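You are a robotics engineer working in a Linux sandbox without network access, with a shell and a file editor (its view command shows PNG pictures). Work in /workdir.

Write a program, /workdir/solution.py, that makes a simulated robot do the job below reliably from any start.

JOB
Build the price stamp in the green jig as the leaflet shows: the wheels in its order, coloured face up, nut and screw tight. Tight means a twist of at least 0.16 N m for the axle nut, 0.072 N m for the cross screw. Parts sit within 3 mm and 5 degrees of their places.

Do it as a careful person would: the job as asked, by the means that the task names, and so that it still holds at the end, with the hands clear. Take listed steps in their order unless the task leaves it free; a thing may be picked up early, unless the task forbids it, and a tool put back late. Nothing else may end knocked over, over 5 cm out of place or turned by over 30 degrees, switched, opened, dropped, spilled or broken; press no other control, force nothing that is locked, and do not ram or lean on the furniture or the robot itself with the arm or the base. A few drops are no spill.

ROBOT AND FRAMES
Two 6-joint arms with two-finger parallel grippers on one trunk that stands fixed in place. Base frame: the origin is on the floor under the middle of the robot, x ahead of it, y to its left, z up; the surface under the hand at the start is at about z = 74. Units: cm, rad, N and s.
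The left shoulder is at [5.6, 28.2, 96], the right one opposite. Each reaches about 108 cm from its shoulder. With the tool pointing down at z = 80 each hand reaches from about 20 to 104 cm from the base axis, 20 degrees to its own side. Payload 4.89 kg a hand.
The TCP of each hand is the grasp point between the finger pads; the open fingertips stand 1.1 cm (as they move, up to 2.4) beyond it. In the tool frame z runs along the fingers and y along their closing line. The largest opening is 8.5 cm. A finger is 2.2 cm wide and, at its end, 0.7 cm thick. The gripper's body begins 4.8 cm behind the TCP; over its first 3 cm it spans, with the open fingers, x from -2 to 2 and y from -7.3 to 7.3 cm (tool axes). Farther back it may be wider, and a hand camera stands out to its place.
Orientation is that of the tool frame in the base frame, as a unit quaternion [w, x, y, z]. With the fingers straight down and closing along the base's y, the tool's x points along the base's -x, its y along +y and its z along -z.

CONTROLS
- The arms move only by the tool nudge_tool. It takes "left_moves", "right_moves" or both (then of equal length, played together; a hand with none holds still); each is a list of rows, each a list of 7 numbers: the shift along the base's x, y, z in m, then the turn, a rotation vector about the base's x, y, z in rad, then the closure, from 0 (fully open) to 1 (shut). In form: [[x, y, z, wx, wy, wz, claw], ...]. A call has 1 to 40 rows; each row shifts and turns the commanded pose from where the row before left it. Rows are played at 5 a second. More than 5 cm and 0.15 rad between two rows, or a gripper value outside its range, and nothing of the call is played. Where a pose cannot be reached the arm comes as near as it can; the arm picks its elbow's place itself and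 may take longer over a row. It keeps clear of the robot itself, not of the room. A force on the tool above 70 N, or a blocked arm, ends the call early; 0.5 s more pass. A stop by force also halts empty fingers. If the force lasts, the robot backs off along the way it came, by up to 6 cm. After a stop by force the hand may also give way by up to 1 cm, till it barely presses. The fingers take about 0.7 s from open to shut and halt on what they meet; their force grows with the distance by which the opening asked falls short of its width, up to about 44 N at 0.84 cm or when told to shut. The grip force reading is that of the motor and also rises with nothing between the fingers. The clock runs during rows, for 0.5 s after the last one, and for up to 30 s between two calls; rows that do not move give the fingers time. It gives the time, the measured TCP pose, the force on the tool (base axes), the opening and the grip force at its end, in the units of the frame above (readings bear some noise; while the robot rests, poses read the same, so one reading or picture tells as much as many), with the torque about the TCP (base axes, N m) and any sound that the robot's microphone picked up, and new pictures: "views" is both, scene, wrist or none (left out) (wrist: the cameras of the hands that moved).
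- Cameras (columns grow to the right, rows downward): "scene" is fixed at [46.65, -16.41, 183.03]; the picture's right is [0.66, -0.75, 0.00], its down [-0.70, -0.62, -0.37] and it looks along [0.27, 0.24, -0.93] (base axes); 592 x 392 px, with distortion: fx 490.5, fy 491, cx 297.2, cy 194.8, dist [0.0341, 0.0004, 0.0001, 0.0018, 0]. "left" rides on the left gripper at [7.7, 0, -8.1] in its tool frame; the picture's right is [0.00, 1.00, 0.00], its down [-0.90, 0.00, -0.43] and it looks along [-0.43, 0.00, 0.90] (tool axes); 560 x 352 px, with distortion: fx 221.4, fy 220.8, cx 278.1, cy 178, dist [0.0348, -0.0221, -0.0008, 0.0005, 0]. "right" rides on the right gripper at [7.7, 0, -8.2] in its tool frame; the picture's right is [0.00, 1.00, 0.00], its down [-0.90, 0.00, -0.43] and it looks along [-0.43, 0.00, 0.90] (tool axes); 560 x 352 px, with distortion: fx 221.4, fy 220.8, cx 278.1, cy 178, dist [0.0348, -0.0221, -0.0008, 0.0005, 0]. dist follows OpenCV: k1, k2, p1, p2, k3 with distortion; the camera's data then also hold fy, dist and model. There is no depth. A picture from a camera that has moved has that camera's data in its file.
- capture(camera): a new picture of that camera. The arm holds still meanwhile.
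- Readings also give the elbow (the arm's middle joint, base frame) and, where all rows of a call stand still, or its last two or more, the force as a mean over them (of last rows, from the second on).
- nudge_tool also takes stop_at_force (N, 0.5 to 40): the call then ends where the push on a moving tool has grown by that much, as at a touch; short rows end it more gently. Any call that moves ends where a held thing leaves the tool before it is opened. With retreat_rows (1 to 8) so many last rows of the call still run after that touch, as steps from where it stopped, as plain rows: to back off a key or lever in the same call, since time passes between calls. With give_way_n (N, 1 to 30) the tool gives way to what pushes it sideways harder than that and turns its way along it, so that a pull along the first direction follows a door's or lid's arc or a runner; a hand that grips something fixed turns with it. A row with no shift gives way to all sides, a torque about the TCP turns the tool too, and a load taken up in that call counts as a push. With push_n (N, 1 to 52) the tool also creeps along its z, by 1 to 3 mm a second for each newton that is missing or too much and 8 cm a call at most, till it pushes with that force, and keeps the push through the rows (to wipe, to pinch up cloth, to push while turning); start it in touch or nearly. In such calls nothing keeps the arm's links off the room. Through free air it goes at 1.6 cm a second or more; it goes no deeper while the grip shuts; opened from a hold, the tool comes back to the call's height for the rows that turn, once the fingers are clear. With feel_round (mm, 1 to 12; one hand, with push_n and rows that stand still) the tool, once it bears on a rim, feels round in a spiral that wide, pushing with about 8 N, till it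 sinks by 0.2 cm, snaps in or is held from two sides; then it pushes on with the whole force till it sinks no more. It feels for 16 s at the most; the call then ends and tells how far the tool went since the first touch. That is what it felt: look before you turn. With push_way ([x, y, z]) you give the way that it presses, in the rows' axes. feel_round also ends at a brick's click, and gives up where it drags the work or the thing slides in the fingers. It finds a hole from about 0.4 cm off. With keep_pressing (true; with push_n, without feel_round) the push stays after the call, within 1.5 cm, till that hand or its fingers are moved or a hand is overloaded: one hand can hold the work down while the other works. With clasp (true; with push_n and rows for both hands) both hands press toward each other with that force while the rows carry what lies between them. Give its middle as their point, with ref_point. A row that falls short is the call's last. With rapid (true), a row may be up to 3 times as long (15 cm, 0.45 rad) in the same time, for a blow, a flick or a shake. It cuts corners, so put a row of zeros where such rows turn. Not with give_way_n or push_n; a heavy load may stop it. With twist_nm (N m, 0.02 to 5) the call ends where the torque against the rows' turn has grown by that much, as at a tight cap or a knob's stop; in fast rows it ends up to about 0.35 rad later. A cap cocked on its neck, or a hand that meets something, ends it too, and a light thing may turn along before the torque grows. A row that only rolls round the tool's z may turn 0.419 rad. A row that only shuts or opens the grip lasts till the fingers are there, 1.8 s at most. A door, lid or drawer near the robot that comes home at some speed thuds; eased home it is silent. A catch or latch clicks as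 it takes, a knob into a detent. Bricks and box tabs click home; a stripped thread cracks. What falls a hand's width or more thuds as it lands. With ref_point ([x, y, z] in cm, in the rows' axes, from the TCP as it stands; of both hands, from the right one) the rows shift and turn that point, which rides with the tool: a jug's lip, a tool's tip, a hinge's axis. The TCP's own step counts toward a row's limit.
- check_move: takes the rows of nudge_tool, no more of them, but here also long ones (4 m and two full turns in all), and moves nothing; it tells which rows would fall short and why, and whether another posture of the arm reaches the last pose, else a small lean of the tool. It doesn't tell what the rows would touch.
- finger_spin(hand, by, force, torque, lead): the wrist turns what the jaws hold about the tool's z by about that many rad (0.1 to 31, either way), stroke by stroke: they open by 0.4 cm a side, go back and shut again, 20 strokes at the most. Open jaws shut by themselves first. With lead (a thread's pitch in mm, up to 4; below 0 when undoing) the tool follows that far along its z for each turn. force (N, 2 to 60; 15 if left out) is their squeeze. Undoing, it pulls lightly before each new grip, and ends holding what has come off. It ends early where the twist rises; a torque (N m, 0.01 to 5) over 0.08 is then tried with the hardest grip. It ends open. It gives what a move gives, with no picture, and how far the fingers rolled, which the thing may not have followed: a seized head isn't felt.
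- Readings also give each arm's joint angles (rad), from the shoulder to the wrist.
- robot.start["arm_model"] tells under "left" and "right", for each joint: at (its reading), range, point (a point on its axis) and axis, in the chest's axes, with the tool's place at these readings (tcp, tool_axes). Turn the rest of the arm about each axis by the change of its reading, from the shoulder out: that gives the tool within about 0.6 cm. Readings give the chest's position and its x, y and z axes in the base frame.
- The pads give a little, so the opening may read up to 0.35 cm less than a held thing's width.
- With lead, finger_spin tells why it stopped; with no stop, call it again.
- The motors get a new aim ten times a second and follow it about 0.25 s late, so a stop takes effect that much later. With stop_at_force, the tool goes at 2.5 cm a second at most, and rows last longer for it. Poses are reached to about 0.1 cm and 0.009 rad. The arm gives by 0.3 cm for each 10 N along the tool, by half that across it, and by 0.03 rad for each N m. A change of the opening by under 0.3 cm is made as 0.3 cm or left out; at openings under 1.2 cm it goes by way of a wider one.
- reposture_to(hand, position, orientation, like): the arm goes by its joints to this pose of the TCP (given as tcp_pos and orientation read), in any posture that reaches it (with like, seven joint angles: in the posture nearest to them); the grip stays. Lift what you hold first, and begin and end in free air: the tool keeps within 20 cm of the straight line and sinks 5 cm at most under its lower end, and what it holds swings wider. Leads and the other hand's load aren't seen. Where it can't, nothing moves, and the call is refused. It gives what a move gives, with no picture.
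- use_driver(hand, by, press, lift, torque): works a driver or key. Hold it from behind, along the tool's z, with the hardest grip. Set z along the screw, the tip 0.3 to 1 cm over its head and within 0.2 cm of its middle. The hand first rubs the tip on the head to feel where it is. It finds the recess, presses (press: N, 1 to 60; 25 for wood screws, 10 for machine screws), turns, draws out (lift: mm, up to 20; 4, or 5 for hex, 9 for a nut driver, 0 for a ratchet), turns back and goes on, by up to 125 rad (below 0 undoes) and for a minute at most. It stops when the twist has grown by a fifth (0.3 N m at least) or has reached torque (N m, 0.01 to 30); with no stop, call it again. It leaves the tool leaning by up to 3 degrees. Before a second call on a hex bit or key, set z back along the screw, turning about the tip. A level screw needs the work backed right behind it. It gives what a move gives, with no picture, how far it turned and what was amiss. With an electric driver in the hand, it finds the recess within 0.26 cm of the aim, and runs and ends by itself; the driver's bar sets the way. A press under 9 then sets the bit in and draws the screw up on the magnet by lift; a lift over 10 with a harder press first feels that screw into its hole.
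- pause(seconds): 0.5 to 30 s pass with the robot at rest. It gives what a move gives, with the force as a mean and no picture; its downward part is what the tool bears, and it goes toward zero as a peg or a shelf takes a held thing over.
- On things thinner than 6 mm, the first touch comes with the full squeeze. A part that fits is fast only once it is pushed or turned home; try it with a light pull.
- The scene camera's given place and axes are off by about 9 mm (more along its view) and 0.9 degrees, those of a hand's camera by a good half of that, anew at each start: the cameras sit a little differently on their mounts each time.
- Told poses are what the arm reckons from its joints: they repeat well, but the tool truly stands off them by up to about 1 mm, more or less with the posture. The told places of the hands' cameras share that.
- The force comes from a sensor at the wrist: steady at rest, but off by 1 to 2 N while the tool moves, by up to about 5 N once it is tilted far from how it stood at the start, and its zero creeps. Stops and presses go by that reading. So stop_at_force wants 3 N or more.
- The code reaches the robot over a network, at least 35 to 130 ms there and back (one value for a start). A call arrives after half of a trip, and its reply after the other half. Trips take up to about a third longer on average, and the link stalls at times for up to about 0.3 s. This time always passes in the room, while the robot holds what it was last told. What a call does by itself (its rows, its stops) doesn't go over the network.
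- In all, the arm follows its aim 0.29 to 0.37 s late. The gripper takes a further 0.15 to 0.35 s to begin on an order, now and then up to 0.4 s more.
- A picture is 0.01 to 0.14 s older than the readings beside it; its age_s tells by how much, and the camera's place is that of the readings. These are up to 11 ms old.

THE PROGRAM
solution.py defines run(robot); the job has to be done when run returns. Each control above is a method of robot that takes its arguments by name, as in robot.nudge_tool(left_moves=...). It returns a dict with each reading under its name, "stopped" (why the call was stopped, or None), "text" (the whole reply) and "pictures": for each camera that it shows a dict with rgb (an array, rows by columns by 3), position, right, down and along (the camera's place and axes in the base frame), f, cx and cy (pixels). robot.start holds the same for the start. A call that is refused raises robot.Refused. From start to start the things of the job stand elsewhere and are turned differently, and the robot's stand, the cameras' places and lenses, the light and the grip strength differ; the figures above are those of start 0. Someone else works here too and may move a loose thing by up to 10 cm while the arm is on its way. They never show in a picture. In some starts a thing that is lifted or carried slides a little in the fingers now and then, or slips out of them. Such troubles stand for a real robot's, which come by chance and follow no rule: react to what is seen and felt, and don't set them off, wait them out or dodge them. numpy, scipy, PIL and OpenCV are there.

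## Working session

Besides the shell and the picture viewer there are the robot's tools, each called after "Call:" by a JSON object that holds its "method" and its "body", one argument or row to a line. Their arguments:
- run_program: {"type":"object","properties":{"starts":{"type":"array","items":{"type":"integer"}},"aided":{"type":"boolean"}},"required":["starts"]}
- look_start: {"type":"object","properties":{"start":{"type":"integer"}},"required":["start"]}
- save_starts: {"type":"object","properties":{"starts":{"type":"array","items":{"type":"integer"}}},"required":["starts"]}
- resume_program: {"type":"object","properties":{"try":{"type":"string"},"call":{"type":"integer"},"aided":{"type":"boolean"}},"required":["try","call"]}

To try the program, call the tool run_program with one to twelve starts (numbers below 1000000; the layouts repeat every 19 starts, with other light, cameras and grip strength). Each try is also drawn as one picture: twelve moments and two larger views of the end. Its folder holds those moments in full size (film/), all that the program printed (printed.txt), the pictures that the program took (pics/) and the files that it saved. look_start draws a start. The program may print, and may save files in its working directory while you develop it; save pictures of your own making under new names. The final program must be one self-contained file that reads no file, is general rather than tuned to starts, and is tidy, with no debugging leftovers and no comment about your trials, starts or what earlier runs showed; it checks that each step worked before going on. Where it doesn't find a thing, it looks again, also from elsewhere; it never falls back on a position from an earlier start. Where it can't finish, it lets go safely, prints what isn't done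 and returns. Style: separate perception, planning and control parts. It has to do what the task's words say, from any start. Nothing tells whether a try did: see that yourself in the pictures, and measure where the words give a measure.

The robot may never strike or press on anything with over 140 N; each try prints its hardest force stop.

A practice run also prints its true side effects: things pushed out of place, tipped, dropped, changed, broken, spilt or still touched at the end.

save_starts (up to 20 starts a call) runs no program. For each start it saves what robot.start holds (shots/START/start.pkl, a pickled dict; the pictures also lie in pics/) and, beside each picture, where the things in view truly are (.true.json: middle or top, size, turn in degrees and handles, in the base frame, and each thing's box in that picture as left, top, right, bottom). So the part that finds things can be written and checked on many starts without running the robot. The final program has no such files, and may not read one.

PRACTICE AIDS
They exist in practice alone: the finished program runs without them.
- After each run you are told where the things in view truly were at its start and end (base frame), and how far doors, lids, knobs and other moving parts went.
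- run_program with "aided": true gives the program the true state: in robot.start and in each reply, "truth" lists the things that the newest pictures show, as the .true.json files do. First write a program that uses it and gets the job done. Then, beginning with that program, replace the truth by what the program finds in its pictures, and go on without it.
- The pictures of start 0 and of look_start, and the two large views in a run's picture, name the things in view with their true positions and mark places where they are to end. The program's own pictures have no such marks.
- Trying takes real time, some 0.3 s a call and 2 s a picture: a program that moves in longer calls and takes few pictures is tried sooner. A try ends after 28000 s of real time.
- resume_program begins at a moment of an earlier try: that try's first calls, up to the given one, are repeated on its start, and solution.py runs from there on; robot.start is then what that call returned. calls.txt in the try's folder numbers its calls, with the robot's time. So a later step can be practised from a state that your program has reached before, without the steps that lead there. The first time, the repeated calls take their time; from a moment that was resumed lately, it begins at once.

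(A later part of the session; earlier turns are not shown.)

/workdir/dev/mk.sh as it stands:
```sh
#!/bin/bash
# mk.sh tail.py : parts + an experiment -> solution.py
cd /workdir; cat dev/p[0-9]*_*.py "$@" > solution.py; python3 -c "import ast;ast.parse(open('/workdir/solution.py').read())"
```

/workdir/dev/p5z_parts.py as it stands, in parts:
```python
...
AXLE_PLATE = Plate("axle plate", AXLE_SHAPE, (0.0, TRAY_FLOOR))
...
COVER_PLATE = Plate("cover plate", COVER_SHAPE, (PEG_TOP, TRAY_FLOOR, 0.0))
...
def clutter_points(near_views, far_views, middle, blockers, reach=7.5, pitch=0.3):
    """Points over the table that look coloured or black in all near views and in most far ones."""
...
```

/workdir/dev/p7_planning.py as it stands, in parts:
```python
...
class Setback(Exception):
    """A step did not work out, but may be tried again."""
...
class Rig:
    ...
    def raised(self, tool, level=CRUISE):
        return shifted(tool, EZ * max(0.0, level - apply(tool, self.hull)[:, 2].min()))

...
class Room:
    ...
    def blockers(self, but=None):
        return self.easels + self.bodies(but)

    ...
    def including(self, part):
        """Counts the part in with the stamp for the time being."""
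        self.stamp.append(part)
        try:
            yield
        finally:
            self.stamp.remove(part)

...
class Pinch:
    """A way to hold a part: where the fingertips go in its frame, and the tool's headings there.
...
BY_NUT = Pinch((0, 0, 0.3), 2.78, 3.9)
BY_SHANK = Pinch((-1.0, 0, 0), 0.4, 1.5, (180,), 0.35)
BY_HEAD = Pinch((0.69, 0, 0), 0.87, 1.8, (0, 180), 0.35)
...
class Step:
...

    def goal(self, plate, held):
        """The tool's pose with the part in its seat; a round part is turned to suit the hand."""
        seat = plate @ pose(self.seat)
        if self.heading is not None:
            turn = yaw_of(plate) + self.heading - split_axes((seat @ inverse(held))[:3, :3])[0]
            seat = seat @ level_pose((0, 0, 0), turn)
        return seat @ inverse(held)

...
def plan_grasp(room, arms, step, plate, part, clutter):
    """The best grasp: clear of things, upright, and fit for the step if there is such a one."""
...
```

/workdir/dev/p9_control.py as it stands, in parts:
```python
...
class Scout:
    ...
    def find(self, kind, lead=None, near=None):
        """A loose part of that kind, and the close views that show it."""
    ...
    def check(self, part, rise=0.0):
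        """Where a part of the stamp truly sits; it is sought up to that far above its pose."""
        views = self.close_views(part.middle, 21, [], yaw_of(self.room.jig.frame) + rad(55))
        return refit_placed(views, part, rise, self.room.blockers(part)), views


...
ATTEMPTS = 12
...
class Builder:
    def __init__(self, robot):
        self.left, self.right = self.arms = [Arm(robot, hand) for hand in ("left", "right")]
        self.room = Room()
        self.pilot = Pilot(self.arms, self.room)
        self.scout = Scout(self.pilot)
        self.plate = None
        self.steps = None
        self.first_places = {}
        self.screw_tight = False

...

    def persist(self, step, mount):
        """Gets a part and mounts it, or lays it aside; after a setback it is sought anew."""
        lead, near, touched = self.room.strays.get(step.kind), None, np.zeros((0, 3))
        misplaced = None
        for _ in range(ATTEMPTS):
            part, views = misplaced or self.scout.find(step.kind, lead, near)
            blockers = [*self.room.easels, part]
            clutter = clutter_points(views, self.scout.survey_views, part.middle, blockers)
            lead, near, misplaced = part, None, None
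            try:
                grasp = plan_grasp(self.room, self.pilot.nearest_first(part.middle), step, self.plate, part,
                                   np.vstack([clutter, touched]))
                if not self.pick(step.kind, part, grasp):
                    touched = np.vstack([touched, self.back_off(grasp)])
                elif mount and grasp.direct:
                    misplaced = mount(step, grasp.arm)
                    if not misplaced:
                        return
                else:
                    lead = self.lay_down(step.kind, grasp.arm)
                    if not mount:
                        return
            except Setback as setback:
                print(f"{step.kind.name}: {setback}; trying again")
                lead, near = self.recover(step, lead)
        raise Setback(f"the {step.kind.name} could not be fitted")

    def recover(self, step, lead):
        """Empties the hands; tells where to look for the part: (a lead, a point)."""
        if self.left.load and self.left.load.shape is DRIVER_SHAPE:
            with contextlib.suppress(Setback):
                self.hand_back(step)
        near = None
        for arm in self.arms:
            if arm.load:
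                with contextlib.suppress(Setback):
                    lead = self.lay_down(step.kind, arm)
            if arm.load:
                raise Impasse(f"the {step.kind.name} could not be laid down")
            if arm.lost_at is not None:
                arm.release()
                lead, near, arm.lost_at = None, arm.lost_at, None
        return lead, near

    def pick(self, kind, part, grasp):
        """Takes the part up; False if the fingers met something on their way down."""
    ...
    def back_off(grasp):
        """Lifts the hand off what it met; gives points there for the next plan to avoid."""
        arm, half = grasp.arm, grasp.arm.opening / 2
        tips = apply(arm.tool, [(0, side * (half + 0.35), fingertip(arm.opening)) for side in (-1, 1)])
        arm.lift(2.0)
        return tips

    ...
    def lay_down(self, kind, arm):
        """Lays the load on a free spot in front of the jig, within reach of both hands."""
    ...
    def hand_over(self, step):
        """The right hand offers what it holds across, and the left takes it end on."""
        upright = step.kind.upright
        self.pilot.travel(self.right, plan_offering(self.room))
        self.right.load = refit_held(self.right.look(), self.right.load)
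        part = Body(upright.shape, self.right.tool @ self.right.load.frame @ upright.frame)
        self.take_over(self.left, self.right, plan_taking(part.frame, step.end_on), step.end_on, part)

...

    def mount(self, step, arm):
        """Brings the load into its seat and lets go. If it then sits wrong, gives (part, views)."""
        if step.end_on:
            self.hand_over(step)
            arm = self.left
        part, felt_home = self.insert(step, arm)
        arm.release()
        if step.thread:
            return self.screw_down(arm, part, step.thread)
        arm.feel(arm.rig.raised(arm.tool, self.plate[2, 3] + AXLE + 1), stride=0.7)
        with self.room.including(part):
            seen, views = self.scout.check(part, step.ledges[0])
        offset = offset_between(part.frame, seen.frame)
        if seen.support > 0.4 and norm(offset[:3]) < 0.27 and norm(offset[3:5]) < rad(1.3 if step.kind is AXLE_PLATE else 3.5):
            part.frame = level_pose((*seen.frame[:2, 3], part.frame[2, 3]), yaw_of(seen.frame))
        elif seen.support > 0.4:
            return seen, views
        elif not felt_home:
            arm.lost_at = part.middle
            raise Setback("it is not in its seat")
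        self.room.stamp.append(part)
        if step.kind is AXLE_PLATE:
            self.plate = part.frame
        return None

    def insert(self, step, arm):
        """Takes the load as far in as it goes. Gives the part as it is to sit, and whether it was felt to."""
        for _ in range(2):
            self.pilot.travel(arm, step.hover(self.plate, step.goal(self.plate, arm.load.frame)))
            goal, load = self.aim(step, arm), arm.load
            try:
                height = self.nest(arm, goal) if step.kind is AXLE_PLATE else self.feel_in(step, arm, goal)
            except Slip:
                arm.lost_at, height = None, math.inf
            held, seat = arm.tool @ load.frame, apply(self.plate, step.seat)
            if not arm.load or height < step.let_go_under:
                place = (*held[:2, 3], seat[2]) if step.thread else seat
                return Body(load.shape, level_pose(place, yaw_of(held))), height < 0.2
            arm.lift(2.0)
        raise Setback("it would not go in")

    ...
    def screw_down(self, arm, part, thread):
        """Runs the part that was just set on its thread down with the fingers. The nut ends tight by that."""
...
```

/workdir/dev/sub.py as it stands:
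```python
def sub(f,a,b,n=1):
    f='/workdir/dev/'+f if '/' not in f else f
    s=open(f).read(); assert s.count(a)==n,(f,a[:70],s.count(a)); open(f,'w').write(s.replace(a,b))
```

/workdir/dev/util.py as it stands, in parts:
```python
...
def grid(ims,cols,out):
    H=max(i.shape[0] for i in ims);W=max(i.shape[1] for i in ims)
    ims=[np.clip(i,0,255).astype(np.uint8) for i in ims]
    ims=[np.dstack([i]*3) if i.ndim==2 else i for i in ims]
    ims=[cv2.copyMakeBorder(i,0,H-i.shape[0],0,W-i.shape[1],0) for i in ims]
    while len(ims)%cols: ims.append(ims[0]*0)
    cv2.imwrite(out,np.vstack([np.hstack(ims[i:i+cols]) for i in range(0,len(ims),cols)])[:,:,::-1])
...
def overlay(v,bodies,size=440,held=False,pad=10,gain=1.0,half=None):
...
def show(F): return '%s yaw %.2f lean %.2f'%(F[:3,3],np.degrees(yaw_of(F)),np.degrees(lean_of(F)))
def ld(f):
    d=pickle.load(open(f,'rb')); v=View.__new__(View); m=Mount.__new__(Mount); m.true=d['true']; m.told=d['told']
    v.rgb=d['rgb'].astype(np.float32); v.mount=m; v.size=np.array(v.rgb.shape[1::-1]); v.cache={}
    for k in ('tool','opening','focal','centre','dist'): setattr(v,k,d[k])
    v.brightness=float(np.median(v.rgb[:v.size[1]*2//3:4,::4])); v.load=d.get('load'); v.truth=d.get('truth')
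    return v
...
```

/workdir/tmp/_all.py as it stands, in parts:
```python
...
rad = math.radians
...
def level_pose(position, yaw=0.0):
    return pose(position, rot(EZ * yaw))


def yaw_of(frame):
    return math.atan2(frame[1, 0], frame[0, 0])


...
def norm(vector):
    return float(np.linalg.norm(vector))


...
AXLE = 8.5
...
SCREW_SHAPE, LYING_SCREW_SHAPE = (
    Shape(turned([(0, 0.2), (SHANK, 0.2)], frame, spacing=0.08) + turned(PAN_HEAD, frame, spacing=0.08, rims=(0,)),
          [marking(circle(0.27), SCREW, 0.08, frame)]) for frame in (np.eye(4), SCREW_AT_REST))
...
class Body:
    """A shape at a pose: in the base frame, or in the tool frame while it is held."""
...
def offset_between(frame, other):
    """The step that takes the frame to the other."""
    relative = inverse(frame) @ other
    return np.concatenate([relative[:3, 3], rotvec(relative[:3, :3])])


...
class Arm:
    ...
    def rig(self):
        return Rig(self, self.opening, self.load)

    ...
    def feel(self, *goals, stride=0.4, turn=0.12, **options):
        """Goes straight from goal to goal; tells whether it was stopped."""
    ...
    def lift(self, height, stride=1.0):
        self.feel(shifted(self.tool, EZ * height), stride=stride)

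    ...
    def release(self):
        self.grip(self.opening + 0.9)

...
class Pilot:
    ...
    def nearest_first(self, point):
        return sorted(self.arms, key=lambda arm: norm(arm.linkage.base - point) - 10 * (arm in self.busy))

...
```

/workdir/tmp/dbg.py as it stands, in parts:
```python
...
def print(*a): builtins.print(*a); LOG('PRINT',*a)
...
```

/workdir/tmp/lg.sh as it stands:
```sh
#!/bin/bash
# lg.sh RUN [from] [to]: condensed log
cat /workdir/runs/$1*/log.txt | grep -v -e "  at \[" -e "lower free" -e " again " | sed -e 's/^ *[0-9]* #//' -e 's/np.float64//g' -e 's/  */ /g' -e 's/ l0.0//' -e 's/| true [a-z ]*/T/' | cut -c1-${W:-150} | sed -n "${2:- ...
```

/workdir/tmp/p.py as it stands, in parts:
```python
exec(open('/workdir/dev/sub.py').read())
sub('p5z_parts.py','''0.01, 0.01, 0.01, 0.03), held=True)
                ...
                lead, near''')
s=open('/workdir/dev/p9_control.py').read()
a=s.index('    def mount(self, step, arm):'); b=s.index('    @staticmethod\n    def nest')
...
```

```bash
cd /workdir; cat > tmp/ed.py <<'E'
exec(open('/workdir/dev/sub.py').read())
C='/workdir/dev/p9_control.py'; P='/workdir/dev/p7_planning.py'; Z='/workdir/dev/p5z_parts.py'
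sub(P,'BY_SHANK = Pinch((-1.0, 0, 0)','BY_SHANK = Pinch((-0.88, 0, 0)')
sub(P,'''    def goal(self, plate, held):
''','''    def accepts(self, offset):
        """Whether a part that is seen that far off its seat sits right, allowing for the camera's errors."""
        return (norm(offset[:2]) < (0.45 if self.on_axle else 0.3) and abs(offset[2]) < 0.28
                and norm(offset[3:5]) < rad(1.3 if self.kind is AXLE_PLATE else 3.5)
                and (self.kind is not COVER_PLATE or abs(offset[5]) < rad(3)))

    def goal(self, plate, held):
''')
sub(C,'''        self.first_places = {}
''','''        self.unchecked = None  # (arm, part, whether it was felt to go home) for a part that was set in last
        self.first_places = {}
''')
s=open(C).read()
a=s.index('    def persist(self'); b=s.index('    def recover(self')
s=s[:a]+'''    def persist(self, step, mount):
        """Gets a part and mounts it, or lays it aside; after a setback it is sought anew."""
        lead, near, touched = self.room.strays.get(step.kind), None, np.zeros((0, 3))
        for _ in range(ATTEMPTS):
            if not self.unchecked:
                part, views = self.scout.find(step.kind, lead, near)
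                clutter = clutter_points(views, self.scout.survey_views, part.middle, [*self.room.easels, part])
                lead, near = part, None
            try:
                if self.unchecked:
                    part, clutter = self.misfit(step), touched[:0]
                    if not part:
                        return
                grasp = plan_grasp(self.room, self.pilot.nearest_first(part.middle), step, self.plate, part,
                                   np.vstack([clutter, touched]))
                if not self.pick(step.kind, part, grasp):
                    touched = np.vstack([touched, self.back_off(grasp)])
                elif mount and grasp.direct:
                    mount(step, grasp.arm)
                    if not self.unchecked:
                        return
                else:
                    lead = self.lay_down(step.kind, grasp.arm)
                    if not mount:
                        return
            except Setback as setback:
                print(f"{step.kind.name}: {setback}; trying again")
                lead, near = self.recover(step, lead)
        raise Setback(f"the {step.kind.name} could not be fitted")

'''+s[b:]
a=s.index('    def mount(self'); b=s.index('    def insert(self')
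s=s[:a]+'''    def mount(self, step, arm):
        """Brings the load into its seat and lets go; a threaded part is then run down."""
        if step.end_on:
            self.hand_over(step)
            arm = self.left
        part, felt_home = self.insert(step, arm)
        arm.release()
        if step.thread:
            self.screw_down(arm, part, step.thread)
        else:
            self.unchecked = arm, part, felt_home
            arm.feel(arm.rig.raised(arm.tool, self.plate[2, 3] + AXLE + 1), stride=0.7)

    def misfit(self, step):
        """Looks at the part that was set in. If it sits right it counts as fitted; else it is given as it sits."""
        arm, part, felt_home = self.unchecked
        with self.room.including(part):
            for turn in (55, -125):
                seen, _ = self.scout.check(part, step.ledges[0], turn)
                shown = seen.support > 0.64 and step.kind.shows_face(views, seen.frame, self.room.blockers(part))
                if shown or felt_home:
                    break
        return None

'''+s[b:]
open('/tmp/draft.py','w').write(s)
E
cat dev/sub.py
```

```text
def sub(f,a,b,n=1):
    f='/workdir/dev/'+f if '/' not in f else f
    s=open(f).read(); assert s.count(a)==n,(f,a[:70],s.count(a)); open(f,'w').write(s.replace(a,b))
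```

```bash
cd /workdir; python3 - <<'E'
s=open('/workdir/tmp/ed.py').read()
a=s.index("        with self.room.including(part):\n            for turn in (55, -125)")
b=s.index("        return None\n\n'''+s[b:]\nopen('/tmp/draft")
s=s[:a]+'''        with self.room.including(part):
            looks = (self.scout.check(part, step.ledges[0], turn)[0] for turn in (55, 90))
            seen = next((body for body in looks if body.support > (0.4 if felt_home else 0.66)), None)
        if seen and not step.accepts(offset_between(part.frame, seen.frame)):
            self.unchecked = arm, part, False
            return seen
        self.unchecked = None
        if seen:
            part.frame = level_pose((*seen.frame[:2, 3], part.frame[2, 3]), yaw_of(seen.frame))
        elif not felt_home:
            arm.lost_at = part.middle
            raise Setback("it is not in its seat")
        self.room.stamp.append(part)
        if step.kind is AXLE_PLATE:
            self.plate = part.frame
'''+s[b:]
s=s.replace("open('/tmp/draft.py','w').write(s)","open(C,'w').write(s)")
s+='''
sub(C,"def check(self, part, rise=0.0):","def check(self, part, rise=0.0, heading=55):")
sub(C,"yaw_of(self.room.jig.frame) + rad(55))","yaw_of(self.room.jig.frame) + rad(heading))")
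sub(C,"ATTEMPTS = 12","ATTEMPTS = 14")
sub(C,"""        arm.release()
        arm.lift(2.0)
        if kind in (AXLE""","""        arm.release()
        self.unchecked = None
        arm.lift(2.0)
        if kind in (AXLE""")
sub('/workdir/tmp/dbg.py',"b.__dict__.setdefault('first_places',{});","b.__dict__.setdefault('first_places',{}); b.__dict__.setdefault('unchecked',None);")
'''
exec(s)
E
dev/mk.sh tmp/dbg.py; sed -n '/def persist/,/def recover/p;/def mount/,/def insert/p' dev/p9_control.py | head -5
```

```text
    def persist(self, step, mount):
        """Gets a part and mounts it, or lays it aside; after a setback it is sought anew."""
        lead, near, touched = self.room.strays.get(step.kind), None, np.zeros((0, 3))
        for _ in range(ATTEMPTS):
            if not self.unchecked:
```

Call:
{"method": "run_program", "body": {
  "starts": [52,53,54,55,56,57,40,47],
  "aided": true
}}

```text
start 52: the program ran to its end; ended at 1954 s after 762 calls; force stops 0; side effects: none; picture: runs/031_start52/film.png
truly, at the start (base frame, cm): axle plate middle [69.9, -29.6, 78.7], turned 66.0 degrees; handle block middle [70.7, -6.8, 76.5], turned -126.0 degrees; cover plate middle [62.3, -22.4, 75.5], turned -101.0 degrees; type wheel middle [65.2, 5.1, 74.4], turned 87.0 degrees; spacer middle [86.8, 31.6, 75.5], turned -89.0 degrees; type wheel middle [69.9, 44.4, 74.4], turned 145.0 degrees; spacer middle [86.9, 25.8, 75.5], turned -89.0 degrees; type wheel middle [105.0, 32.2, 74.4], turned 57.0 degrees; spacer middle [86.9, 20.0, 75.5], turned -89.0 degrees; type wheel middle [76.6, 13.2, 74.9], turned -32.0 degrees; spacer middle [87.0, 14.2, 75.5], turned -89.0 degrees; type wheel middle [61.4, 13.6, 74.4], turned 72.0 degrees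; axle nut middle [78.1, -27.1, 75.2], turned -84.0 degrees; cross screw middle [63.3, -40.1, 74.9], turned -122.0 degrees; type wheel tray middle [79.3, 22.8, 74.8], turned -89.0 degrees; stubby screwdriver middle [60.2, -33.7, 76.1], turned -101.0 degrees
truly, at the end (base frame, cm): axle plate middle [79.8, 1.2, 79.2], turned -90.0 degrees; handle block middle [79.7, -4.0, 78.5], turned -92.0 degrees; cover plate middle [79.9, 1.2, 81.8], turned -88.0 degrees; type wheel middle [79.8, 3.5, 75.8], turned -51.0 degrees; type wheel middle [79.8, 3.5, 77.1], turned 23.0 degrees; type wheel middle [79.8, 3.5, 78.4], turned -84.0 degrees; type wheel middle [79.9, 3.5, 79.7], turned -19.0 degrees; type wheel middle [79.8, 3.5, 81.0], turned -6.0 degrees; axle nut middle [79.8, 3.5, 82.7], turned -167.0 degrees; cross screw middle [79.9, -0.8, 81.5], turned -135.0 degrees; stubby screwdriver middle [60.4, -33.8, 76.1], turned -102.0 degrees; frame tray middle [67.5, -30.0, 75.1], turned -101.0 degrees
The stamp is built.

start 53: the program ran to its end; ended at 1860 s after 756 calls; force stops 0; side effects: none; picture: runs/031_start53/film.png
truly, at the start (base frame, cm): axle plate middle [56.7, -19.1, 78.2], turned -85.0 degrees; handle block middle [92.0, -28.4, 76.5], turned 63.0 degrees; cover plate middle [67.3, -16.0, 75.5], turned -90.0 degrees; type wheel middle [66.1, 33.7, 74.9], turned 105.0 degrees; spacer middle [82.6, 37.4, 75.5], turned -90.0 degrees; type wheel middle [85.6, 44.1, 74.4], turned -95.0 degrees; spacer middle [82.6, 31.6, 75.5], turned -90.0 degrees; type wheel middle [55.5, 28.3, 74.4], turned 93.0 degrees; spacer middle [82.6, 25.8, 75.5], turned -90.0 degrees; type wheel middle [51.5, 18.0, 74.4], turned 125.0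 degrees; spacer middle [82.7, 20.0, 75.5], turned -90.0 degrees; type wheel middle [66.5, 11.5, 74.4], turned -166.0 degrees; axle nut middle [84.3, 2.7, 74.7], turned -57.0 degrees; cross screw middle [67.8, 0.3, 74.4], turned -51.0 degrees; stubby screwdriver middle [67.3, -27.5, 76.1], turned -90.0 degrees; frame tray middle [73.8, -22.5, 75.1], turned -90.0 degrees
truly, at the end (base frame, cm): axle plate middle [74.8, 6.2, 79.2], turned -90.0 degrees; handle block middle [74.8, 1.1, 78.5], turned -92.0 degrees; cover plate middle [74.9, 6.2, 81.8], turned -88.0 degrees; type wheel middle [74.8, 8.5, 75.8], turned -45.0 degrees; type wheel middle [74.8, 8.5, 78.4], turned 102.0 degrees; type wheel middle [74.8, 8.5, 77.1], turned -63.0 degrees; type wheel middle [74.8, 8.6, 79.7], turned 50.0 degrees; type wheel middle [74.8, 8.5, 81.0], turned 150.0 degrees; axle nut middle [74.8, 8.5, 82.7], turned -163.0 degrees; cross screw middle [74.9, 4.2, 81.5], turned -113.0 degrees; stubby screwdriver middle [67.3, -27.5, 76.1], turned -91.0 degrees; letter s block middle [67.0, -52.9, 75.7], turned -94.0 degrees; frame tray middle [73.8, -22.5, 75.1], turned -90.0 degrees; type wheel tray middle [75.0, 28.7, 74.8], turned -90.0 degrees; letter y block middle [67.0, -58.3, 75.7], turned -90.0 degrees
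red wheel: it is no longer where it was seen; trying again
The stamp is built.

start 54: the program ran to its end; ended at 1887 s after 800 calls; force stops 0; side effects: none; picture: runs/031_start54/film.png
truly, at the start (base frame, cm): axle plate middle [87.7, -28.0, 78.2], turned -86.0 degrees; handle block middle [60.7, -3.5, 76.5], turned -24.0 degrees; cover plate middle [63.8, -20.6, 75.5], turned -82.0 degrees; type wheel middle [51.9, 11.9, 74.4], turned -83.0 degrees; spacer middle [81.6, 40.4, 75.5], turned -88.0 degrees; type wheel middle [68.7, 22.8, 74.9], turned 81.0 degrees; spacer middle [81.8, 34.6, 75.5], turned -88.0 degrees; type wheel middle [57.0, 36.3, 74.4], turned -44.0 degrees; spacer middle [82.0, 28.8, 75.5], turned -88.0 degrees; type wheel middle [83.8, 12.9, 74.4], turned 62.0 degrees; spacer middle [82.3, 23.0, 75.5], turned -88.0 degrees; type wheel middle [97.1, 35.8, 74.4], turned -153.0 degrees; axle nut middle [84.8, -7.9, 74.7], turned 152.0 degrees; cross screw middle [67.4, -21.8, 74.9], turned 74.0 degrees; stubby screwdriver middle [65.3, -32.0, 76.1], turned -82.0 degrees; frame tray middle [71.1, -26.2, 75.1], turned -82.0 degrees
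truly, at the end (base frame, cm): axle plate middle [74.8, 6.3, 79.2], turned -90.0 degrees; handle block middle [74.7, 1.1, 78.5], turned -92.0 degrees; cover plate middle [74.9, 6.3, 81.8], turned -88.0 degrees; type wheel middle [74.8, 8.6, 75.8], turned -164.0 degrees; type wheel middle [74.8, 8.5, 77.1], turned -93.0 degrees; type wheel middle [74.8, 8.5, 78.4], turned -141.0 degrees; type wheel middle [74.8, 8.6, 79.7], turned 7.0 degrees; type wheel middle [74.8, 8.6, 81.0], turned 58.0 degrees; axle nut middle [74.8, 8.6, 82.7], turned 153.0 degrees; cross screw middle [74.9, 4.2, 81.5], turned -115.0 degrees; stubby screwdriver middle [65.4, -31.9, 76.1], turned -83.0 degrees; frame tray middle [71.1, -26.2, 75.1], turned -82.0 degrees; type wheel tray middle [74.3, 31.4, 74.8], turned -88.0 degrees; letter y block middle [67.0, -58.3, 75.7], turned -90.0 degrees
cross screw: it slipped out of the fingers; trying again
The stamp is built.

start 55: the program ran to its end; ended at 1928 s after 806 calls; force stops 0; side effects: none; picture: runs/031_start55/film.png
truly, at the start (base frame, cm): axle plate middle [55.8, -24.2, 78.7], turned 119.0 degrees; handle block middle [69.8, -25.0, 76.7], turned -133.0 degrees; cover plate middle [47.2, -19.0, 75.5], turned -69.0 degrees; type wheel middle [60.3, 18.7, 74.9], turned 147.0 degrees; spacer middle [76.4, 34.2, 75.5], turned -90.0 degrees; type wheel middle [66.7, 43.0, 74.4], turned -179.0 degrees; spacer middle [76.4, 28.4, 75.5], turned -90.0 degrees; type wheel middle [77.9, -9.2, 74.4], turned -81.0 degrees; spacer middle [76.4, 22.6, 75.5], turned -90.0 degrees; type wheel middle [88.2, 37.1, 74.4], turned 30.0 degrees; spacer middle [76.4, 16.8, 75.5], turned -90.0 degrees; type wheel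 middle [39.6, 19.7, 74.4], turned 70.0 degrees; axle nut middle [59.5, -13.1, 75.2], turned -70.0 degrees; cross screw middle [77.1, -49.0, 74.3], turned -81.0 degrees; frame tray middle [55.6, -22.7, 75.1], turned -69.0 degrees; stubby screwdriver middle [51.4, -29.7, 76.1], turned -69.0 degrees
truly, at the end (base frame, cm): axle plate middle [69.8, 1.2, 79.2], turned -90.0 degrees; handle block middle [69.6, -3.9, 78.5], turned -94.0 degrees; cover plate middle [69.8, 1.2, 81.8], turned -89.0 degrees; type wheel middle [69.8, 3.5, 75.8], turned 54.0 degrees; type wheel middle [69.8, 3.5, 78.4], turned 3.0 degrees; type wheel middle [69.8, 3.6, 77.1], turned -138.0 degrees; type wheel middle [69.8, 3.5, 81.0], turned -147.0 degrees; type wheel middle [69.8, 3.5, 79.7], turned -30.0 degrees; axle nut middle [69.8, 3.5, 82.7], turned -129.0 degrees; cross screw middle [69.8, -0.8, 81.5], turned -117.0 degrees; stubby screwdriver middle [51.5, -29.8, 76.1], turned -70.0 degrees; frame tray middle [55.6, -22.7, 75.1], turned -69.0 degrees; type wheel tray middle [68.8, 25.5, 74.8], turned -90.0 degrees; letter s block middle [62.0, -57.9, 75.7], turned -94.0 degrees; letter y block middle [62.0, -63.3, 75.7], turned -90.0 degrees
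The stamp is built.

start 56: the program ran to its end; ended at 1803 s after 725 calls; force stops 0; side effects: none; picture: runs/031_start56/film.png
truly, at the start (base frame, cm): axle plate middle [89.8, -29.0, 78.2], turned 129.0 degrees; handle block middle [80.8, -3.5, 76.9], turned 134.0 degrees; cover plate middle [67.3, -16.0, 75.5], turned -90.0 degrees; type wheel middle [54.4, 8.9, 74.4], turned 38.0 degrees; spacer middle [78.3, 42.4, 75.5], turned -96.0 degrees; type wheel middle [97.6, 38.4, 74.4], turned -126.0 degrees; spacer middle [77.7, 36.6, 75.5], turned -96.0 degrees; type wheel middle [83.6, 13.8, 74.4], turned 97.0 degrees; spacer middle [77.1, 30.9, 75.5], turned -96.0 degrees; type wheel middle [66.2, -2.1, 74.4], turned -153.0 degrees; spacer middle [76.4, 25.1, 75.5], turned -96.0 degrees; type wheel middle [64.3, 15.3, 74.4], turned 65.0 degrees; axle nut middle [55.9, 2.0, 74.7], turned -158.0 degrees; cross screw middle [84.9, -41.0, 74.4], turned 90.0 degrees; stubby screwdriver middle [67.3, -27.5, 76.1], turned -90.0 degrees; frame tray middle [73.8, -22.5, 75.1], turned -90.0 degrees
truly, at the end (base frame, cm): axle plate middle [74.8, 6.2, 79.2], turned -90.0 degrees; handle block middle [74.6, 1.1, 78.5], turned -94.0 degrees; cover plate middle [74.8, 6.3, 81.8], turned -88.0 degrees; type wheel middle [74.8, 8.5, 75.8], turned 55.0 degrees; type wheel middle [74.7, 8.5, 78.4], turned 95.0 degrees; type wheel middle [74.8, 8.5, 77.1], turned 33.0 degrees; type wheel middle [74.8, 8.5, 79.7], turned 152.0 degrees; type wheel middle [74.8, 8.5, 81.0], turned -78.0 degrees; axle nut middle [74.8, 8.5, 82.7], turned 121.0 degrees; stubby screwdriver middle [67.3, -27.5, 76.1], turned -92.0 degrees; type wheel tray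 middle [69.8, 34.6, 74.8], turned -96.0 degrees; letter s block middle [67.0, -52.9, 75.7], turned -94.0 degrees; frame tray middle [73.8, -22.5, 75.1], turned -90.0 degrees; letter y block middle [67.0, -58.3, 75.7], turned -90.0 degrees
cross screw: it slipped out of the fingers; trying again
The stamp is built.

start 57: the program ran to its end; ended at 1673 s after 765 calls; force stops 0; side effects: none; picture: runs/031_start57/film.png
truly, at the start (base frame, cm): axle plate middle [66.3, 1.4, 78.2], turned 71.0 degrees; handle block middle [78.2, -40.8, 76.5], turned 143.0 degrees; cover plate middle [72.3, -16.0, 75.5], turned -90.0 degrees; type wheel middle [54.4, 20.3, 74.4], turned -22.0 degrees; spacer middle [86.4, 39.2, 75.5], turned -90.0 degrees; type wheel middle [86.4, 13.9, 74.4], turned -33.0 degrees; spacer middle [86.4, 33.4, 75.5], turned -90.0 degrees; type wheel middle [64.8, 10.4, 74.4], turned -62.0 degrees; spacer middle [86.4, 27.6, 75.5], turned -90.0 degrees; type wheel middle [75.6, 25.6, 74.9], turned 166.0 degrees; spacer middle [86.4, 21.8, 75.5], turned -90.0 degrees; type wheel middle [77.1, 38.5, 74.9], turned -127.0 degrees; axle nut middle [98.8, -22.4, 74.7], turned 62.0 degrees; cross screw middle [78.6, -8.4, 74.3], turned -65.0 degrees; stubby screwdriver middle [72.3, -27.5, 76.1], turned -90.0 degrees; type wheel tray middle [78.8, 30.5, 74.8], turned -90.0 degrees
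truly, at the end (base frame, cm): axle plate middle [79.8, 6.2, 79.2], turned -89.0 degrees; handle block middle [79.9, 1.0, 78.5], turned -89.0 degrees; cover plate middle [79.9, 6.2, 81.8], turned -88.0 degrees; type wheel middle [79.8, 8.5, 75.8], turned -100.0 degrees; type wheel middle [79.8, 8.4, 78.4], turned -24.0 degrees; type wheel middle [79.8, 8.5, 77.1], turned -124.0 degrees; type wheel middle [79.8, 8.4, 79.7], turned 85.0 degrees; type wheel middle [79.8, 8.5, 81.0], turned 139.0 degrees; axle nut middle [79.8, 8.5, 82.7], turned -7.0 degrees; cross screw middle [78.6, -8.4, 74.3], turned -65.0 degrees; stubby screwdriver middle [72.3, -27.5, 76.1], turned -90.0 degrees
cross screw: it is no longer where it was seen; trying again
cross screw: it is no longer where it was seen; trying again
Stopped: no cross screw was found. Not done: cross screw, screwdriver, squaring the handle.

start 40: the program ran to its end; ended at 2129 s after 946 calls; force stops 0; side effects: none; picture: runs/031_start40/film.png
truly, at the start (base frame, cm): axle plate middle [65.0, -15.8, 78.7], turned -78.0 degrees; handle block middle [75.6, 14.8, 76.9], turned -148.0 degrees; cover plate middle [58.8, -16.8, 75.5], turned -78.0 degrees; type wheel middle [62.5, 33.2, 74.9], turned 91.0 degrees; spacer middle [76.4, 44.2, 75.5], turned -90.0 degrees; type wheel middle [44.2, 24.1, 74.4], turned 119.0 degrees; spacer middle [76.4, 38.4, 75.5], turned -90.0 degrees; type wheel middle [51.8, 14.4, 74.4], turned -161.0 degrees; spacer middle [76.4, 32.6, 75.5], turned -90.0 degrees; type wheel middle [60.3, 16.1, 74.4], turned -137.0 degrees; spacer middle [76.4, 26.8, 75.5], turned -90.0 degrees; type wheel middle [81.8, 56.7, 74.4], turned -13.0 degrees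; axle nut middle [60.9, 1.8, 74.7], turned 110.0 degrees; cross screw middle [93.0, -16.5, 74.4], turned -12.0 degrees; type wheel tray middle [68.8, 35.5, 74.8], turned -90.0 degrees; stubby screwdriver middle [61.1, -28.1, 76.1], turned -78.0 degrees
truly, at the end (base frame, cm): axle plate middle [69.8, 11.2, 79.2], turned -90.0 degrees; handle block middle [69.7, 6.1, 78.5], turned -93.0 degrees; cover plate middle [69.8, 11.2, 81.8], turned -89.0 degrees; type wheel middle [69.8, 13.5, 75.8], turned -51.0 degrees; type wheel middle [69.8, 13.6, 77.1], turned 33.0 degrees; type wheel middle [69.8, 13.5, 78.4], turned -180.0 degrees; type wheel middle [69.8, 13.5, 79.7], turned 142.0 degrees; type wheel middle [69.8, 13.5, 81.0], turned 162.0 degrees; axle nut middle [69.8, 13.5, 82.7], turned 96.0 degrees; cross screw middle [69.9, 9.2, 81.5], turned -100.0 degrees; stubby screwdriver middle [61.3, -28.2, 76.1], turned -79.0 degrees; letter s block middle [62.0, -47.9, 75.7], turned -94.0 degrees; frame tray middle [66.5, -21.8, 75.1], turned -78.0 degrees; type wheel tray middle [68.8, 35.5, 74.8], turned -90.0 degrees; letter y block middle [62.0, -53.3, 75.7], turned -90.0 degrees; letter t block middle [68.8, -47.9, 75.7], turned -86.0 degrees
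yellow wheel: it is no longer where it was seen; trying again
cross screw: the fingers did not shut on the part as planned; trying again
The stamp is built.

start 47: the program ran to its end; ended at 1699 s after 731 calls; force stops 0; side effects: none; picture: runs/031_start47/film.png
truly, at the start (base frame, cm): axle plate middle [83.9, -8.2, 78.2], turned 59.0 degrees; handle block middle [82.4, 4.0, 76.5], turned -121.0 degrees; cover plate middle [67.3, -21.0, 75.5], turned -90.0 degrees; type wheel middle [74.3, 20.4, 74.9], turned 97.0 degrees; spacer middle [81.4, 34.2, 75.5], turned -90.0 degrees; type wheel middle [52.4, 30.1, 74.4], turned -61.0 degrees; spacer middle [81.4, 28.4, 75.5], turned -90.0 degrees; type wheel middle [62.6, -9.5, 74.4], turned -109.0 degrees; spacer middle [81.4, 22.6, 75.5], turned -90.0 degrees; type wheel middle [58.0, 5.0, 74.4], turned -134.0 degrees; spacer middle [81.4, 16.8, 75.5], turned -90.0 degrees; type wheel middle [76.4, 45.8, 74.4], turned 40.0 degrees; axle nut middle [94.5, -41.4, 74.7], turned 101.0 degrees; cross screw middle [87.4, -15.3, 74.4], turned 75.0 degrees; stubby screwdriver middle [67.3, -32.5, 76.1], turned -90.0 degrees; frame tray middle [73.8, -27.5, 75.1], turned -90.0 degrees
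truly, at the end (base frame, cm): axle plate middle [74.8, 1.2, 79.2], turned -89.0 degrees; handle block middle [74.9, -4.0, 78.5], turned -89.0 degrees; cover plate middle [74.8, 1.2, 81.8], turned -89.0 degrees; type wheel middle [74.8, 3.5, 75.8], turned -5.0 degrees; type wheel middle [74.8, 3.5, 77.1], turned -147.0 degrees; type wheel middle [74.8, 3.5, 78.4], turned 147.0 degrees; type wheel middle [74.8, 3.5, 79.7], turned 171.0 degrees; type wheel middle [74.8, 3.5, 81.0], turned -84.0 degrees; axle nut middle [74.8, 3.5, 82.7], turned 164.0 degrees; cross screw middle [87.4, -15.3, 74.4], turned 75.0 degrees; stubby screwdriver middle [67.3, -32.5, 76.1], turned -90.0 degrees; frame tray middle [73.8, -27.5, 75.1], turned -90.0 degrees; type wheel tray middle [73.8, 25.5, 74.8], turned -90.0 degrees; letter s block middle [67.0, -57.9, 75.7], turned -94.0 degrees
axle plate: it slipped out of the fingers; trying again
blue wheel: it is no longer where it was seen; trying again
cross screw: the cross screw lies where no hand can take it; trying again
cross screw: the cross screw lies where no hand can take it; trying again
cross screw: the cross screw lies where no hand can take it; trying again
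cross screw: the cross screw lies where no hand can take it; trying again
cross screw: the cross screw lies where no hand can take it; trying again
cross screw: the cross screw lies where no hand can take it; trying again
cross screw: the cross screw lies where no hand can take it; trying again
cross screw: the cross screw lies where no hand can take it; trying again
cross screw: the cross screw lies where no hand can take it; trying again
cross screw: the cross screw lies where no hand can take it; trying again
cross screw: the cross screw lies where no hand can take it; trying again
cross screw: the cross screw lies where no hand can take it; trying again
cross screw: the cross screw lies where no hand can take it; trying again
cross screw: the cross screw lies where no hand can take it; trying again
Stopped: the cross screw could not be fitted. Not done: cross screw, screwdriver, squaring the handle.
```

```bash
cd /workdir; for s in 57 47; do echo == $s; cat runs/031_start$s/log.txt | sed -n '/STEP cross/,$p' | sed -e 's/^ *[0-9]* #//' -e 's/np.float64//g' -e 's/  */ /g' | cut -c1-200 | head -24; done; for s in 55 56 40; do echo == $s; W=170 tmp/lg.sh 031_start$s | tail -n 14 | grep -e check -e cover -e shut; done
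```

```text
== 57
569 STEP cross screw 
594 survey (93, (0, 0)) [571, 573, 575, 577, 579, 581, 584, 586, 588, 590, 592, 594]
594 leads cross screw 12 [([79.0, -8.0], np.float32(0.43)), ([86.0, 28.0], np.float32(0.43)), ([86.0, 23.0], np.float32(0.33)), ([86.0, 34.0], np.float32(0.33))] 20s
599 seen cross screw [78.67 -8.45 74. ] y172.0 l0.0 s0.25 [596, 599] | true cross screw [78.6, -8.4, 74.3] y-65.0 l80
599 leads cross screw 1 [([78.0, -9.0], np.float32(0.32)), ([85.0, -19.0], np.float32(0.3))] 1s
606 seen cross screw [86.44 28.73 74.5 ] y4.0 l0.0 s0.42 [603, 606] | true type wheel tray [78.8, 30.5, 74.8] y-90.0 l0
606 leads cross screw 1 [] 0s
612 seen cross screw [86.33 22.86 74.5 ] y15.0 l0.0 s0.42 [609, 612] | true type wheel tray [78.8, 30.5, 74.8] y-90.0 l0
612 leads cross screw 1 [] 0s
618 seen cross screw [86.29 34.49 74.5 ] y15.0 l0.0 s0.51 [615, 618] | true type wheel tray [78.8, 30.5, 74.8] y-90.0 l0
618 grasp left [86.29 34.49 76.91] h-75 t0 w 1.81 STAGE leeway -0.05 978 0.3s
625 again [-0.06 0.07 -0. ] s0.29
625 PRINT cross screw: it is no longer where it was seen; trying again
633 seen cross screw [86.26 34.45 74.5 ] y22.0 l0.0 s0.50 [630, 633] | true type wheel tray [78.8, 30.5, 74.8] y-90.0 l0
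633 grasp left [86.26 34.45 76.91] h-68 t0 w 1.81 STAGE leeway -0.02 938 0.3s
639 again [-0.06 0.07 -0. ] s0.29
639 PRINT cross screw: it is no longer where it was seen; trying again
647 seen cross screw [86.26 34.49 74.5 ] y15.0 l0.0 s0.44 [644, 647] | true type wheel tray [78.8, 30.5, 74.8] y-90.0 l0
647 leads cross screw 1 [] 0s
672 survey (93, (0, 0)) [649, 651, 653, 655, 657, 659, 662, 664, 666, 668, 670, 672]
672 leads cross screw 12 [([79.0, -8.0], np.float32(0.47)), ([73.0, -28.0], np.float32(0.24)), ([72.0, -31.0], np.float32(0.18)), ([53.0, -37.0], np.float32(0.17))] 15s
677 seen cross screw [78.7 -8.5 74. ] y173.0 l0.0 s0.24 [674, 677] | true cross screw [78.6, -8.4, 74.3] y-65.0 l80
677 leads cross screw 1 [([78.0, -9.0], np.float32(0.31)), ([85.0, -19.0], np.float32(0.29))] 1s
702 survey (99, (-7, 6)) [679, 681, 683, 685, 687, 689, 692, 694, 696, 698, 700, 702]
== 47
620 STEP cross screw 
645 survey (93, (0, 0)) [622, 624, 626, 628, 630, 632, 635, 637, 639, 641, 643, 645]
645 leads cross screw 12 [([87.0, -15.0], np.float32(0.81)), ([80.0, -24.0], np.float32(0.36)), ([67.0, -35.0], np.float32(0.34)), ([76.0, -56.0], (0.24))] 14s
652 seen cross screw [ 87.34 -15.21 74. ] y-109.0 l0.0 s0.73 [649, 652] | true cross screw [87.4, -15.3, 74.4] y75.0 l79
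652 PRINT cross screw: the cross screw lies where no hand can take it; trying again
658 seen cross screw [ 87.42 -15.09 74. ] y-97.0 l0.0 s0.62 [655, 658] | true cross screw [87.4, -15.3, 74.4] y75.0 l79
658 PRINT cross screw: the cross screw lies where no hand can take it; trying again
664 seen cross screw [ 87.35 -15.17 74. ] y-108.0 l0.0 s0.69 [661, 664] | true cross screw [87.4, -15.3, 74.4] y75.0 l79
664 PRINT cross screw: the cross screw lies where no hand can take it; trying again
670 seen cross screw [ 87.35 -15.21 74. ] y-108.0 l0.0 s0.69 [667, 670] | true cross screw [87.4, -15.3, 74.4] y75.0 l79
670 PRINT cross screw: the cross screw lies where no hand can take it; trying again
676 seen cross screw [ 87.35 -15.21 74. ] y-109.0 l0.0 s0.65 [673, 676] | true cross screw [87.4, -15.3, 74.4] y75.0 l79
676 PRINT cross screw: the cross screw lies where no hand can take it; trying again
682 seen cross screw [ 87.35 -15.25 74. ] y-109.0 l0.0 s0.67 [679, 682] | true cross screw [87.4, -15.3, 74.4] y75.0 l79
682 PRINT cross screw: the cross screw lies where no hand can take it; trying again
688 seen cross screw [ 87.31 -15.18 74. ] y-112.0 l0.0 s0.66 [685, 688] | true cross screw [87.4, -15.3, 74.4] y75.0 l79
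688 PRINT cross screw: the cross screw lies where no hand can take it; trying again
694 seen cross screw [ 87.39 -15.22 74. ] y-108.0 l0.0 s0.64 [691, 694] | true cross screw [87.4, -15.3, 74.4] y75.0 l79
694 PRINT cross screw: the cross screw lies where no hand can take it; trying again
700 seen cross screw [ 87.35 -15.18 74. ] y-109.0 l0.0 s0.65 [697, 700] | true cross screw [87.4, -15.3, 74.4] y75.0 l79
700 PRINT cross screw: the cross screw lies where no hand can take it; trying again
706 seen cross screw [ 87.39 -15.1 74. ] y-101.0 l0.0 s0.73 [703, 706] | true cross screw [87.4, -15.3, 74.4] y75.0 l79
706 PRINT cross screw: the cross screw lies where no hand can take it; trying again
712 seen cross screw [ 87.46 -15.1 74. ] y-98.0 l0.0 s0.64 [709, 712] | true cross screw [87.4, -15.3, 74.4] y75.0 l79
== 55
766 shut left 3.17 gf 42.9
788 shut right 2.82 gf 42.7
805 check [69.8 -0.78 75.29] y-93.7 l0.1 off [-0.01 -0.01 -0.06] s0.78 [803, 805] T[69.6, -3.9, 78.5] y-94.0 l0
805 cover [69.73 3.49 81.63] y-87.9 l1.5 s0.73 T[69.8, 1.2, 81.8] y-89.0 l0
== 56
685 shut left 3.12 gf 30.7
707 shut right 2.84 gf 31.5
724 check [74.82 4.32 75.17] y-93.2 l0.5 off [-0. -0.09 -0.19] s0.77 [722, 724] T[74.6, 1.1, 78.5] y-94.0 l0
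724 cover [74.76 8.63 81.58] y-88.0 l1.6 s0.64 T[74.8, 6.3, 81.8] y-88.0 l0
== 40
909 shut right 2.88 gf 27.9
926 check [69.85 9.19 75.3 ] y-94.0 l0.2 off [ 0.16 0.04 -0.06] s0.83 [924, 926] T[69.6, 6.1, 78.5] y-94.0 l0
926 cover [69.86 13.53 81.48] y-90.6 l1.0 s0.81 T[69.8, 11.2, 81.8] y-91.0 l0
937 shut left 2.8 gf 27.5
945 check [69.87 9.27 75.33] y-92.5 l0.3 off [ 0.08 0.06 -0.03] s0.87 [943, 945] T[69.7, 6.1, 78.5] y-93.0 l0
945 cover [69.8 13.6 81.6] y-89.0 l0.9 s0.74 T[69.8, 11.2, 81.8] y-89.0 l0
```

```bash
cd /workdir; for r in runs/02[4-9]* runs/031*; do x=$(sed -n '/STEP screwd/,$p' $r/log.txt 2>/dev/null | grep -e "  check" -e "  cover" | sed -e 's/.*check \[.*\] y\(-[0-9.]*\) .*true [a-z ]*\[\([0-9.]*\),.*y\(.*\) l.*/B\1(\3 x\2)/' -e 's/.*cover \[.*\] y\(-[0-9.]*\) .*true [a-z ]*\[\([0-9.]*\),.*y\(.*\) l.*/C\1(\3) |/' | tr '\n' ' '); [ -n "$x" ] && echo "$(basename $r) $x"; done; cat tmp/v.py; python3 tmp/v.py 031_start57 596 599
```

```text
024_start2 B-94.0(-94.0 x69.6) B-91.2(-91.0 x69.8) 
026_start2 B-94.3(-94.0 x69.5) B-91.0(-91.0 x69.8) 
027_start2 B-91.9(-114.0 x67.3) B-91.5(-118.0 x66.8) 
028_start39 B-93.9(-94.0 x74.6) B-91.9(-92.0 x74.7) B-90.5(-91.0 x74.8) 
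028_start42 B-93.9(-94.0 x74.6) B-91.7(-92.0 x74.8) 
028_start44 B-93.0(-93.0 x64.7) B-90.6(-91.0 x64.8) 
028_start45 B-93.8(-94.0 x74.6) B-91.3(-91.0 x74.8) 
029_start41 B-89.2(-89.0 x69.9) C-90.4(-91.0) | 
029_start43 B-93.9(-94.0 x69.6) C-89.4(-89.0) | B-92.1(-92.0 x69.7) C-87.4(-88.0) | 
029_start46 B-94.0(-94.0 x64.6) C-89.4(-90.0) | B-92.0(-92.0 x64.8) C-87.1(-87.0) | 
029_start48 B-91.2(-92.0 x64.8) C-90.7(-91.0) | B-90.0(-90.0 x64.9) C-89.6(-90.0) | 
029_start49 B-93.9(-94.0 x69.6) C-91.0(-91.0) | B-91.6(-92.0 x69.8) C-88.5(-89.0) | 
029_start50 B-93.9(-94.0 x79.6) C-89.5(-90.0) | B-92.6(-93.0 x79.7) C-88.4(-89.0) | 
029_start51 B-94.2(-94.0 x64.6) C-89.5(-90.0) | B-92.8(-93.0 x64.7) C-88.2(-89.0) | 
031_start40 B-94.0(-94.0 x69.6) C-90.6(-91.0) | B-92.5(-93.0 x69.7) C-89.0(-89.0) | 
031_start52 B-93.9(-94.0 x79.6) C-89.2(-90.0) | B-92.1(-92.0 x79.7) C-87.4(-88.0) | 
031_start53 B-93.7(-94.0 x74.6) C-89.4(-90.0) | B-91.6(-92.0 x74.8) C-88.0(-88.0) | 
031_start54 B-94.1(-94.0 x74.6) C-89.3(-90.0) | B-91.9(-92.0 x74.7) C-87.8(-88.0) | 
031_start55 B-93.7(-94.0 x69.6) C-87.9(-89.0) | 
031_start56 B-93.2(-94.0 x74.6) C-88.0(-88.0) | 
# v.py RUN n n n ... : grid of the saved views -> tmp/a.png
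exec(open('/workdir/dev/util.py').read())
d=glob.glob('/workdir/runs/%s*'%sys.argv[1])[0]
ims=[np.ascontiguousarray(ld(d+'/w%04d.pkl'%int(n)).rgb[::-1,::-1]) for n in sys.argv[2:]]
grid(ims,min(len(ims),2 if len(ims)<5 else 3),'/workdir/tmp/a.png')
```

View /workdir/tmp/a.png

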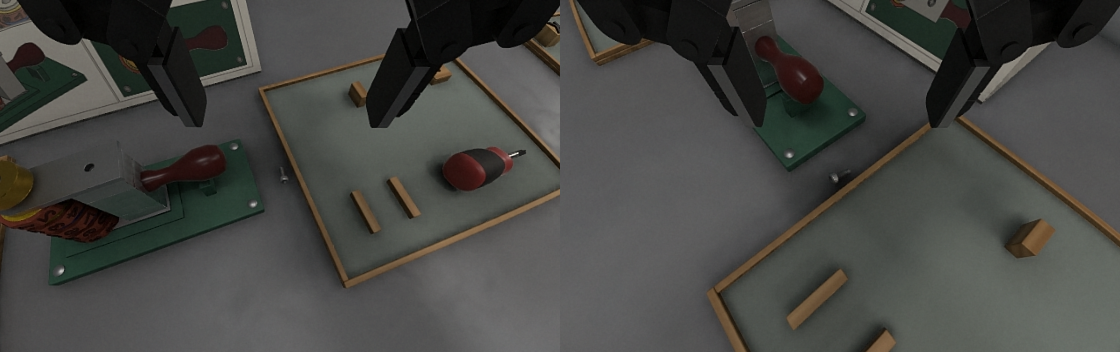

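```bash
cd /workdir; export OMP_NUM_THREADS=1 OPENBLAS_NUM_THREADS=1; cat > tmp/t52.py <<'E'
exec(open('/workdir/dev/util.py').read())
ims=[]
for run,ns,p,y in (('031_start57',(596,599,674,677),(78.6,-8.4),115),('031_start47',(649,652),(87.4,-15.3),-105)):
    for n in ns:
        v=ld(f'/workdir/runs/{run}/w{n:04d}.pkl')
        b=Body(LYING_SCREW_SHAPE,level_pose((*p,74),rad(y)))
        ims.append(overlay(v,[b],330,half=30 if '57' in run else 110,gain=1.5)); print(n,v.eye,show(v.tool))
grid(ims,3,'/workdir/tmp/a.png')
E
python3 tmp/t52.py; grep -h "jig \[" runs/031_start47/log.txt runs/031_start57/log.txt
```

```text
596 [69.545 -4.954 94.667] [76.83 -7.96 86.68] yaw 159.68 lean 179.59
599 [ 73.694 -14.273  90.12 ] [79.02 -8.4  82.18] yaw -129.71 lean 179.80
674 [69.444 -4.966 94.77 ] [76.71 -7.93 86.75] yaw 160.47 lean 179.59
677 [ 73.66  -14.186  90.241] [78.95 -8.35 82.25] yaw -129.88 lean 179.76
649 [ 80.462 -12.087  90.336] [ 87.51 -15.24  81.85] yaw 154.45 lean 179.77
652 [ 81.882 -20.384  90.204] [ 87.32 -14.9   81.72] yaw -135.83 lean 179.79
    73 #43 jig [74.84  3.55 74.01] y-90.0 l0.0 0.87 easel [89.28 -1.01 74.03] y-90.0 l0.3 walls [np.float64(57.0), np.float64(109.7)]
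    69 #43 jig [79.77  8.5  74.  ] y-90.0 l0.0 0.75 easel [92.84  9.88 74.04] y-88.2 l0.3 walls [np.float64(62.1), np.float64(114.1)]
```

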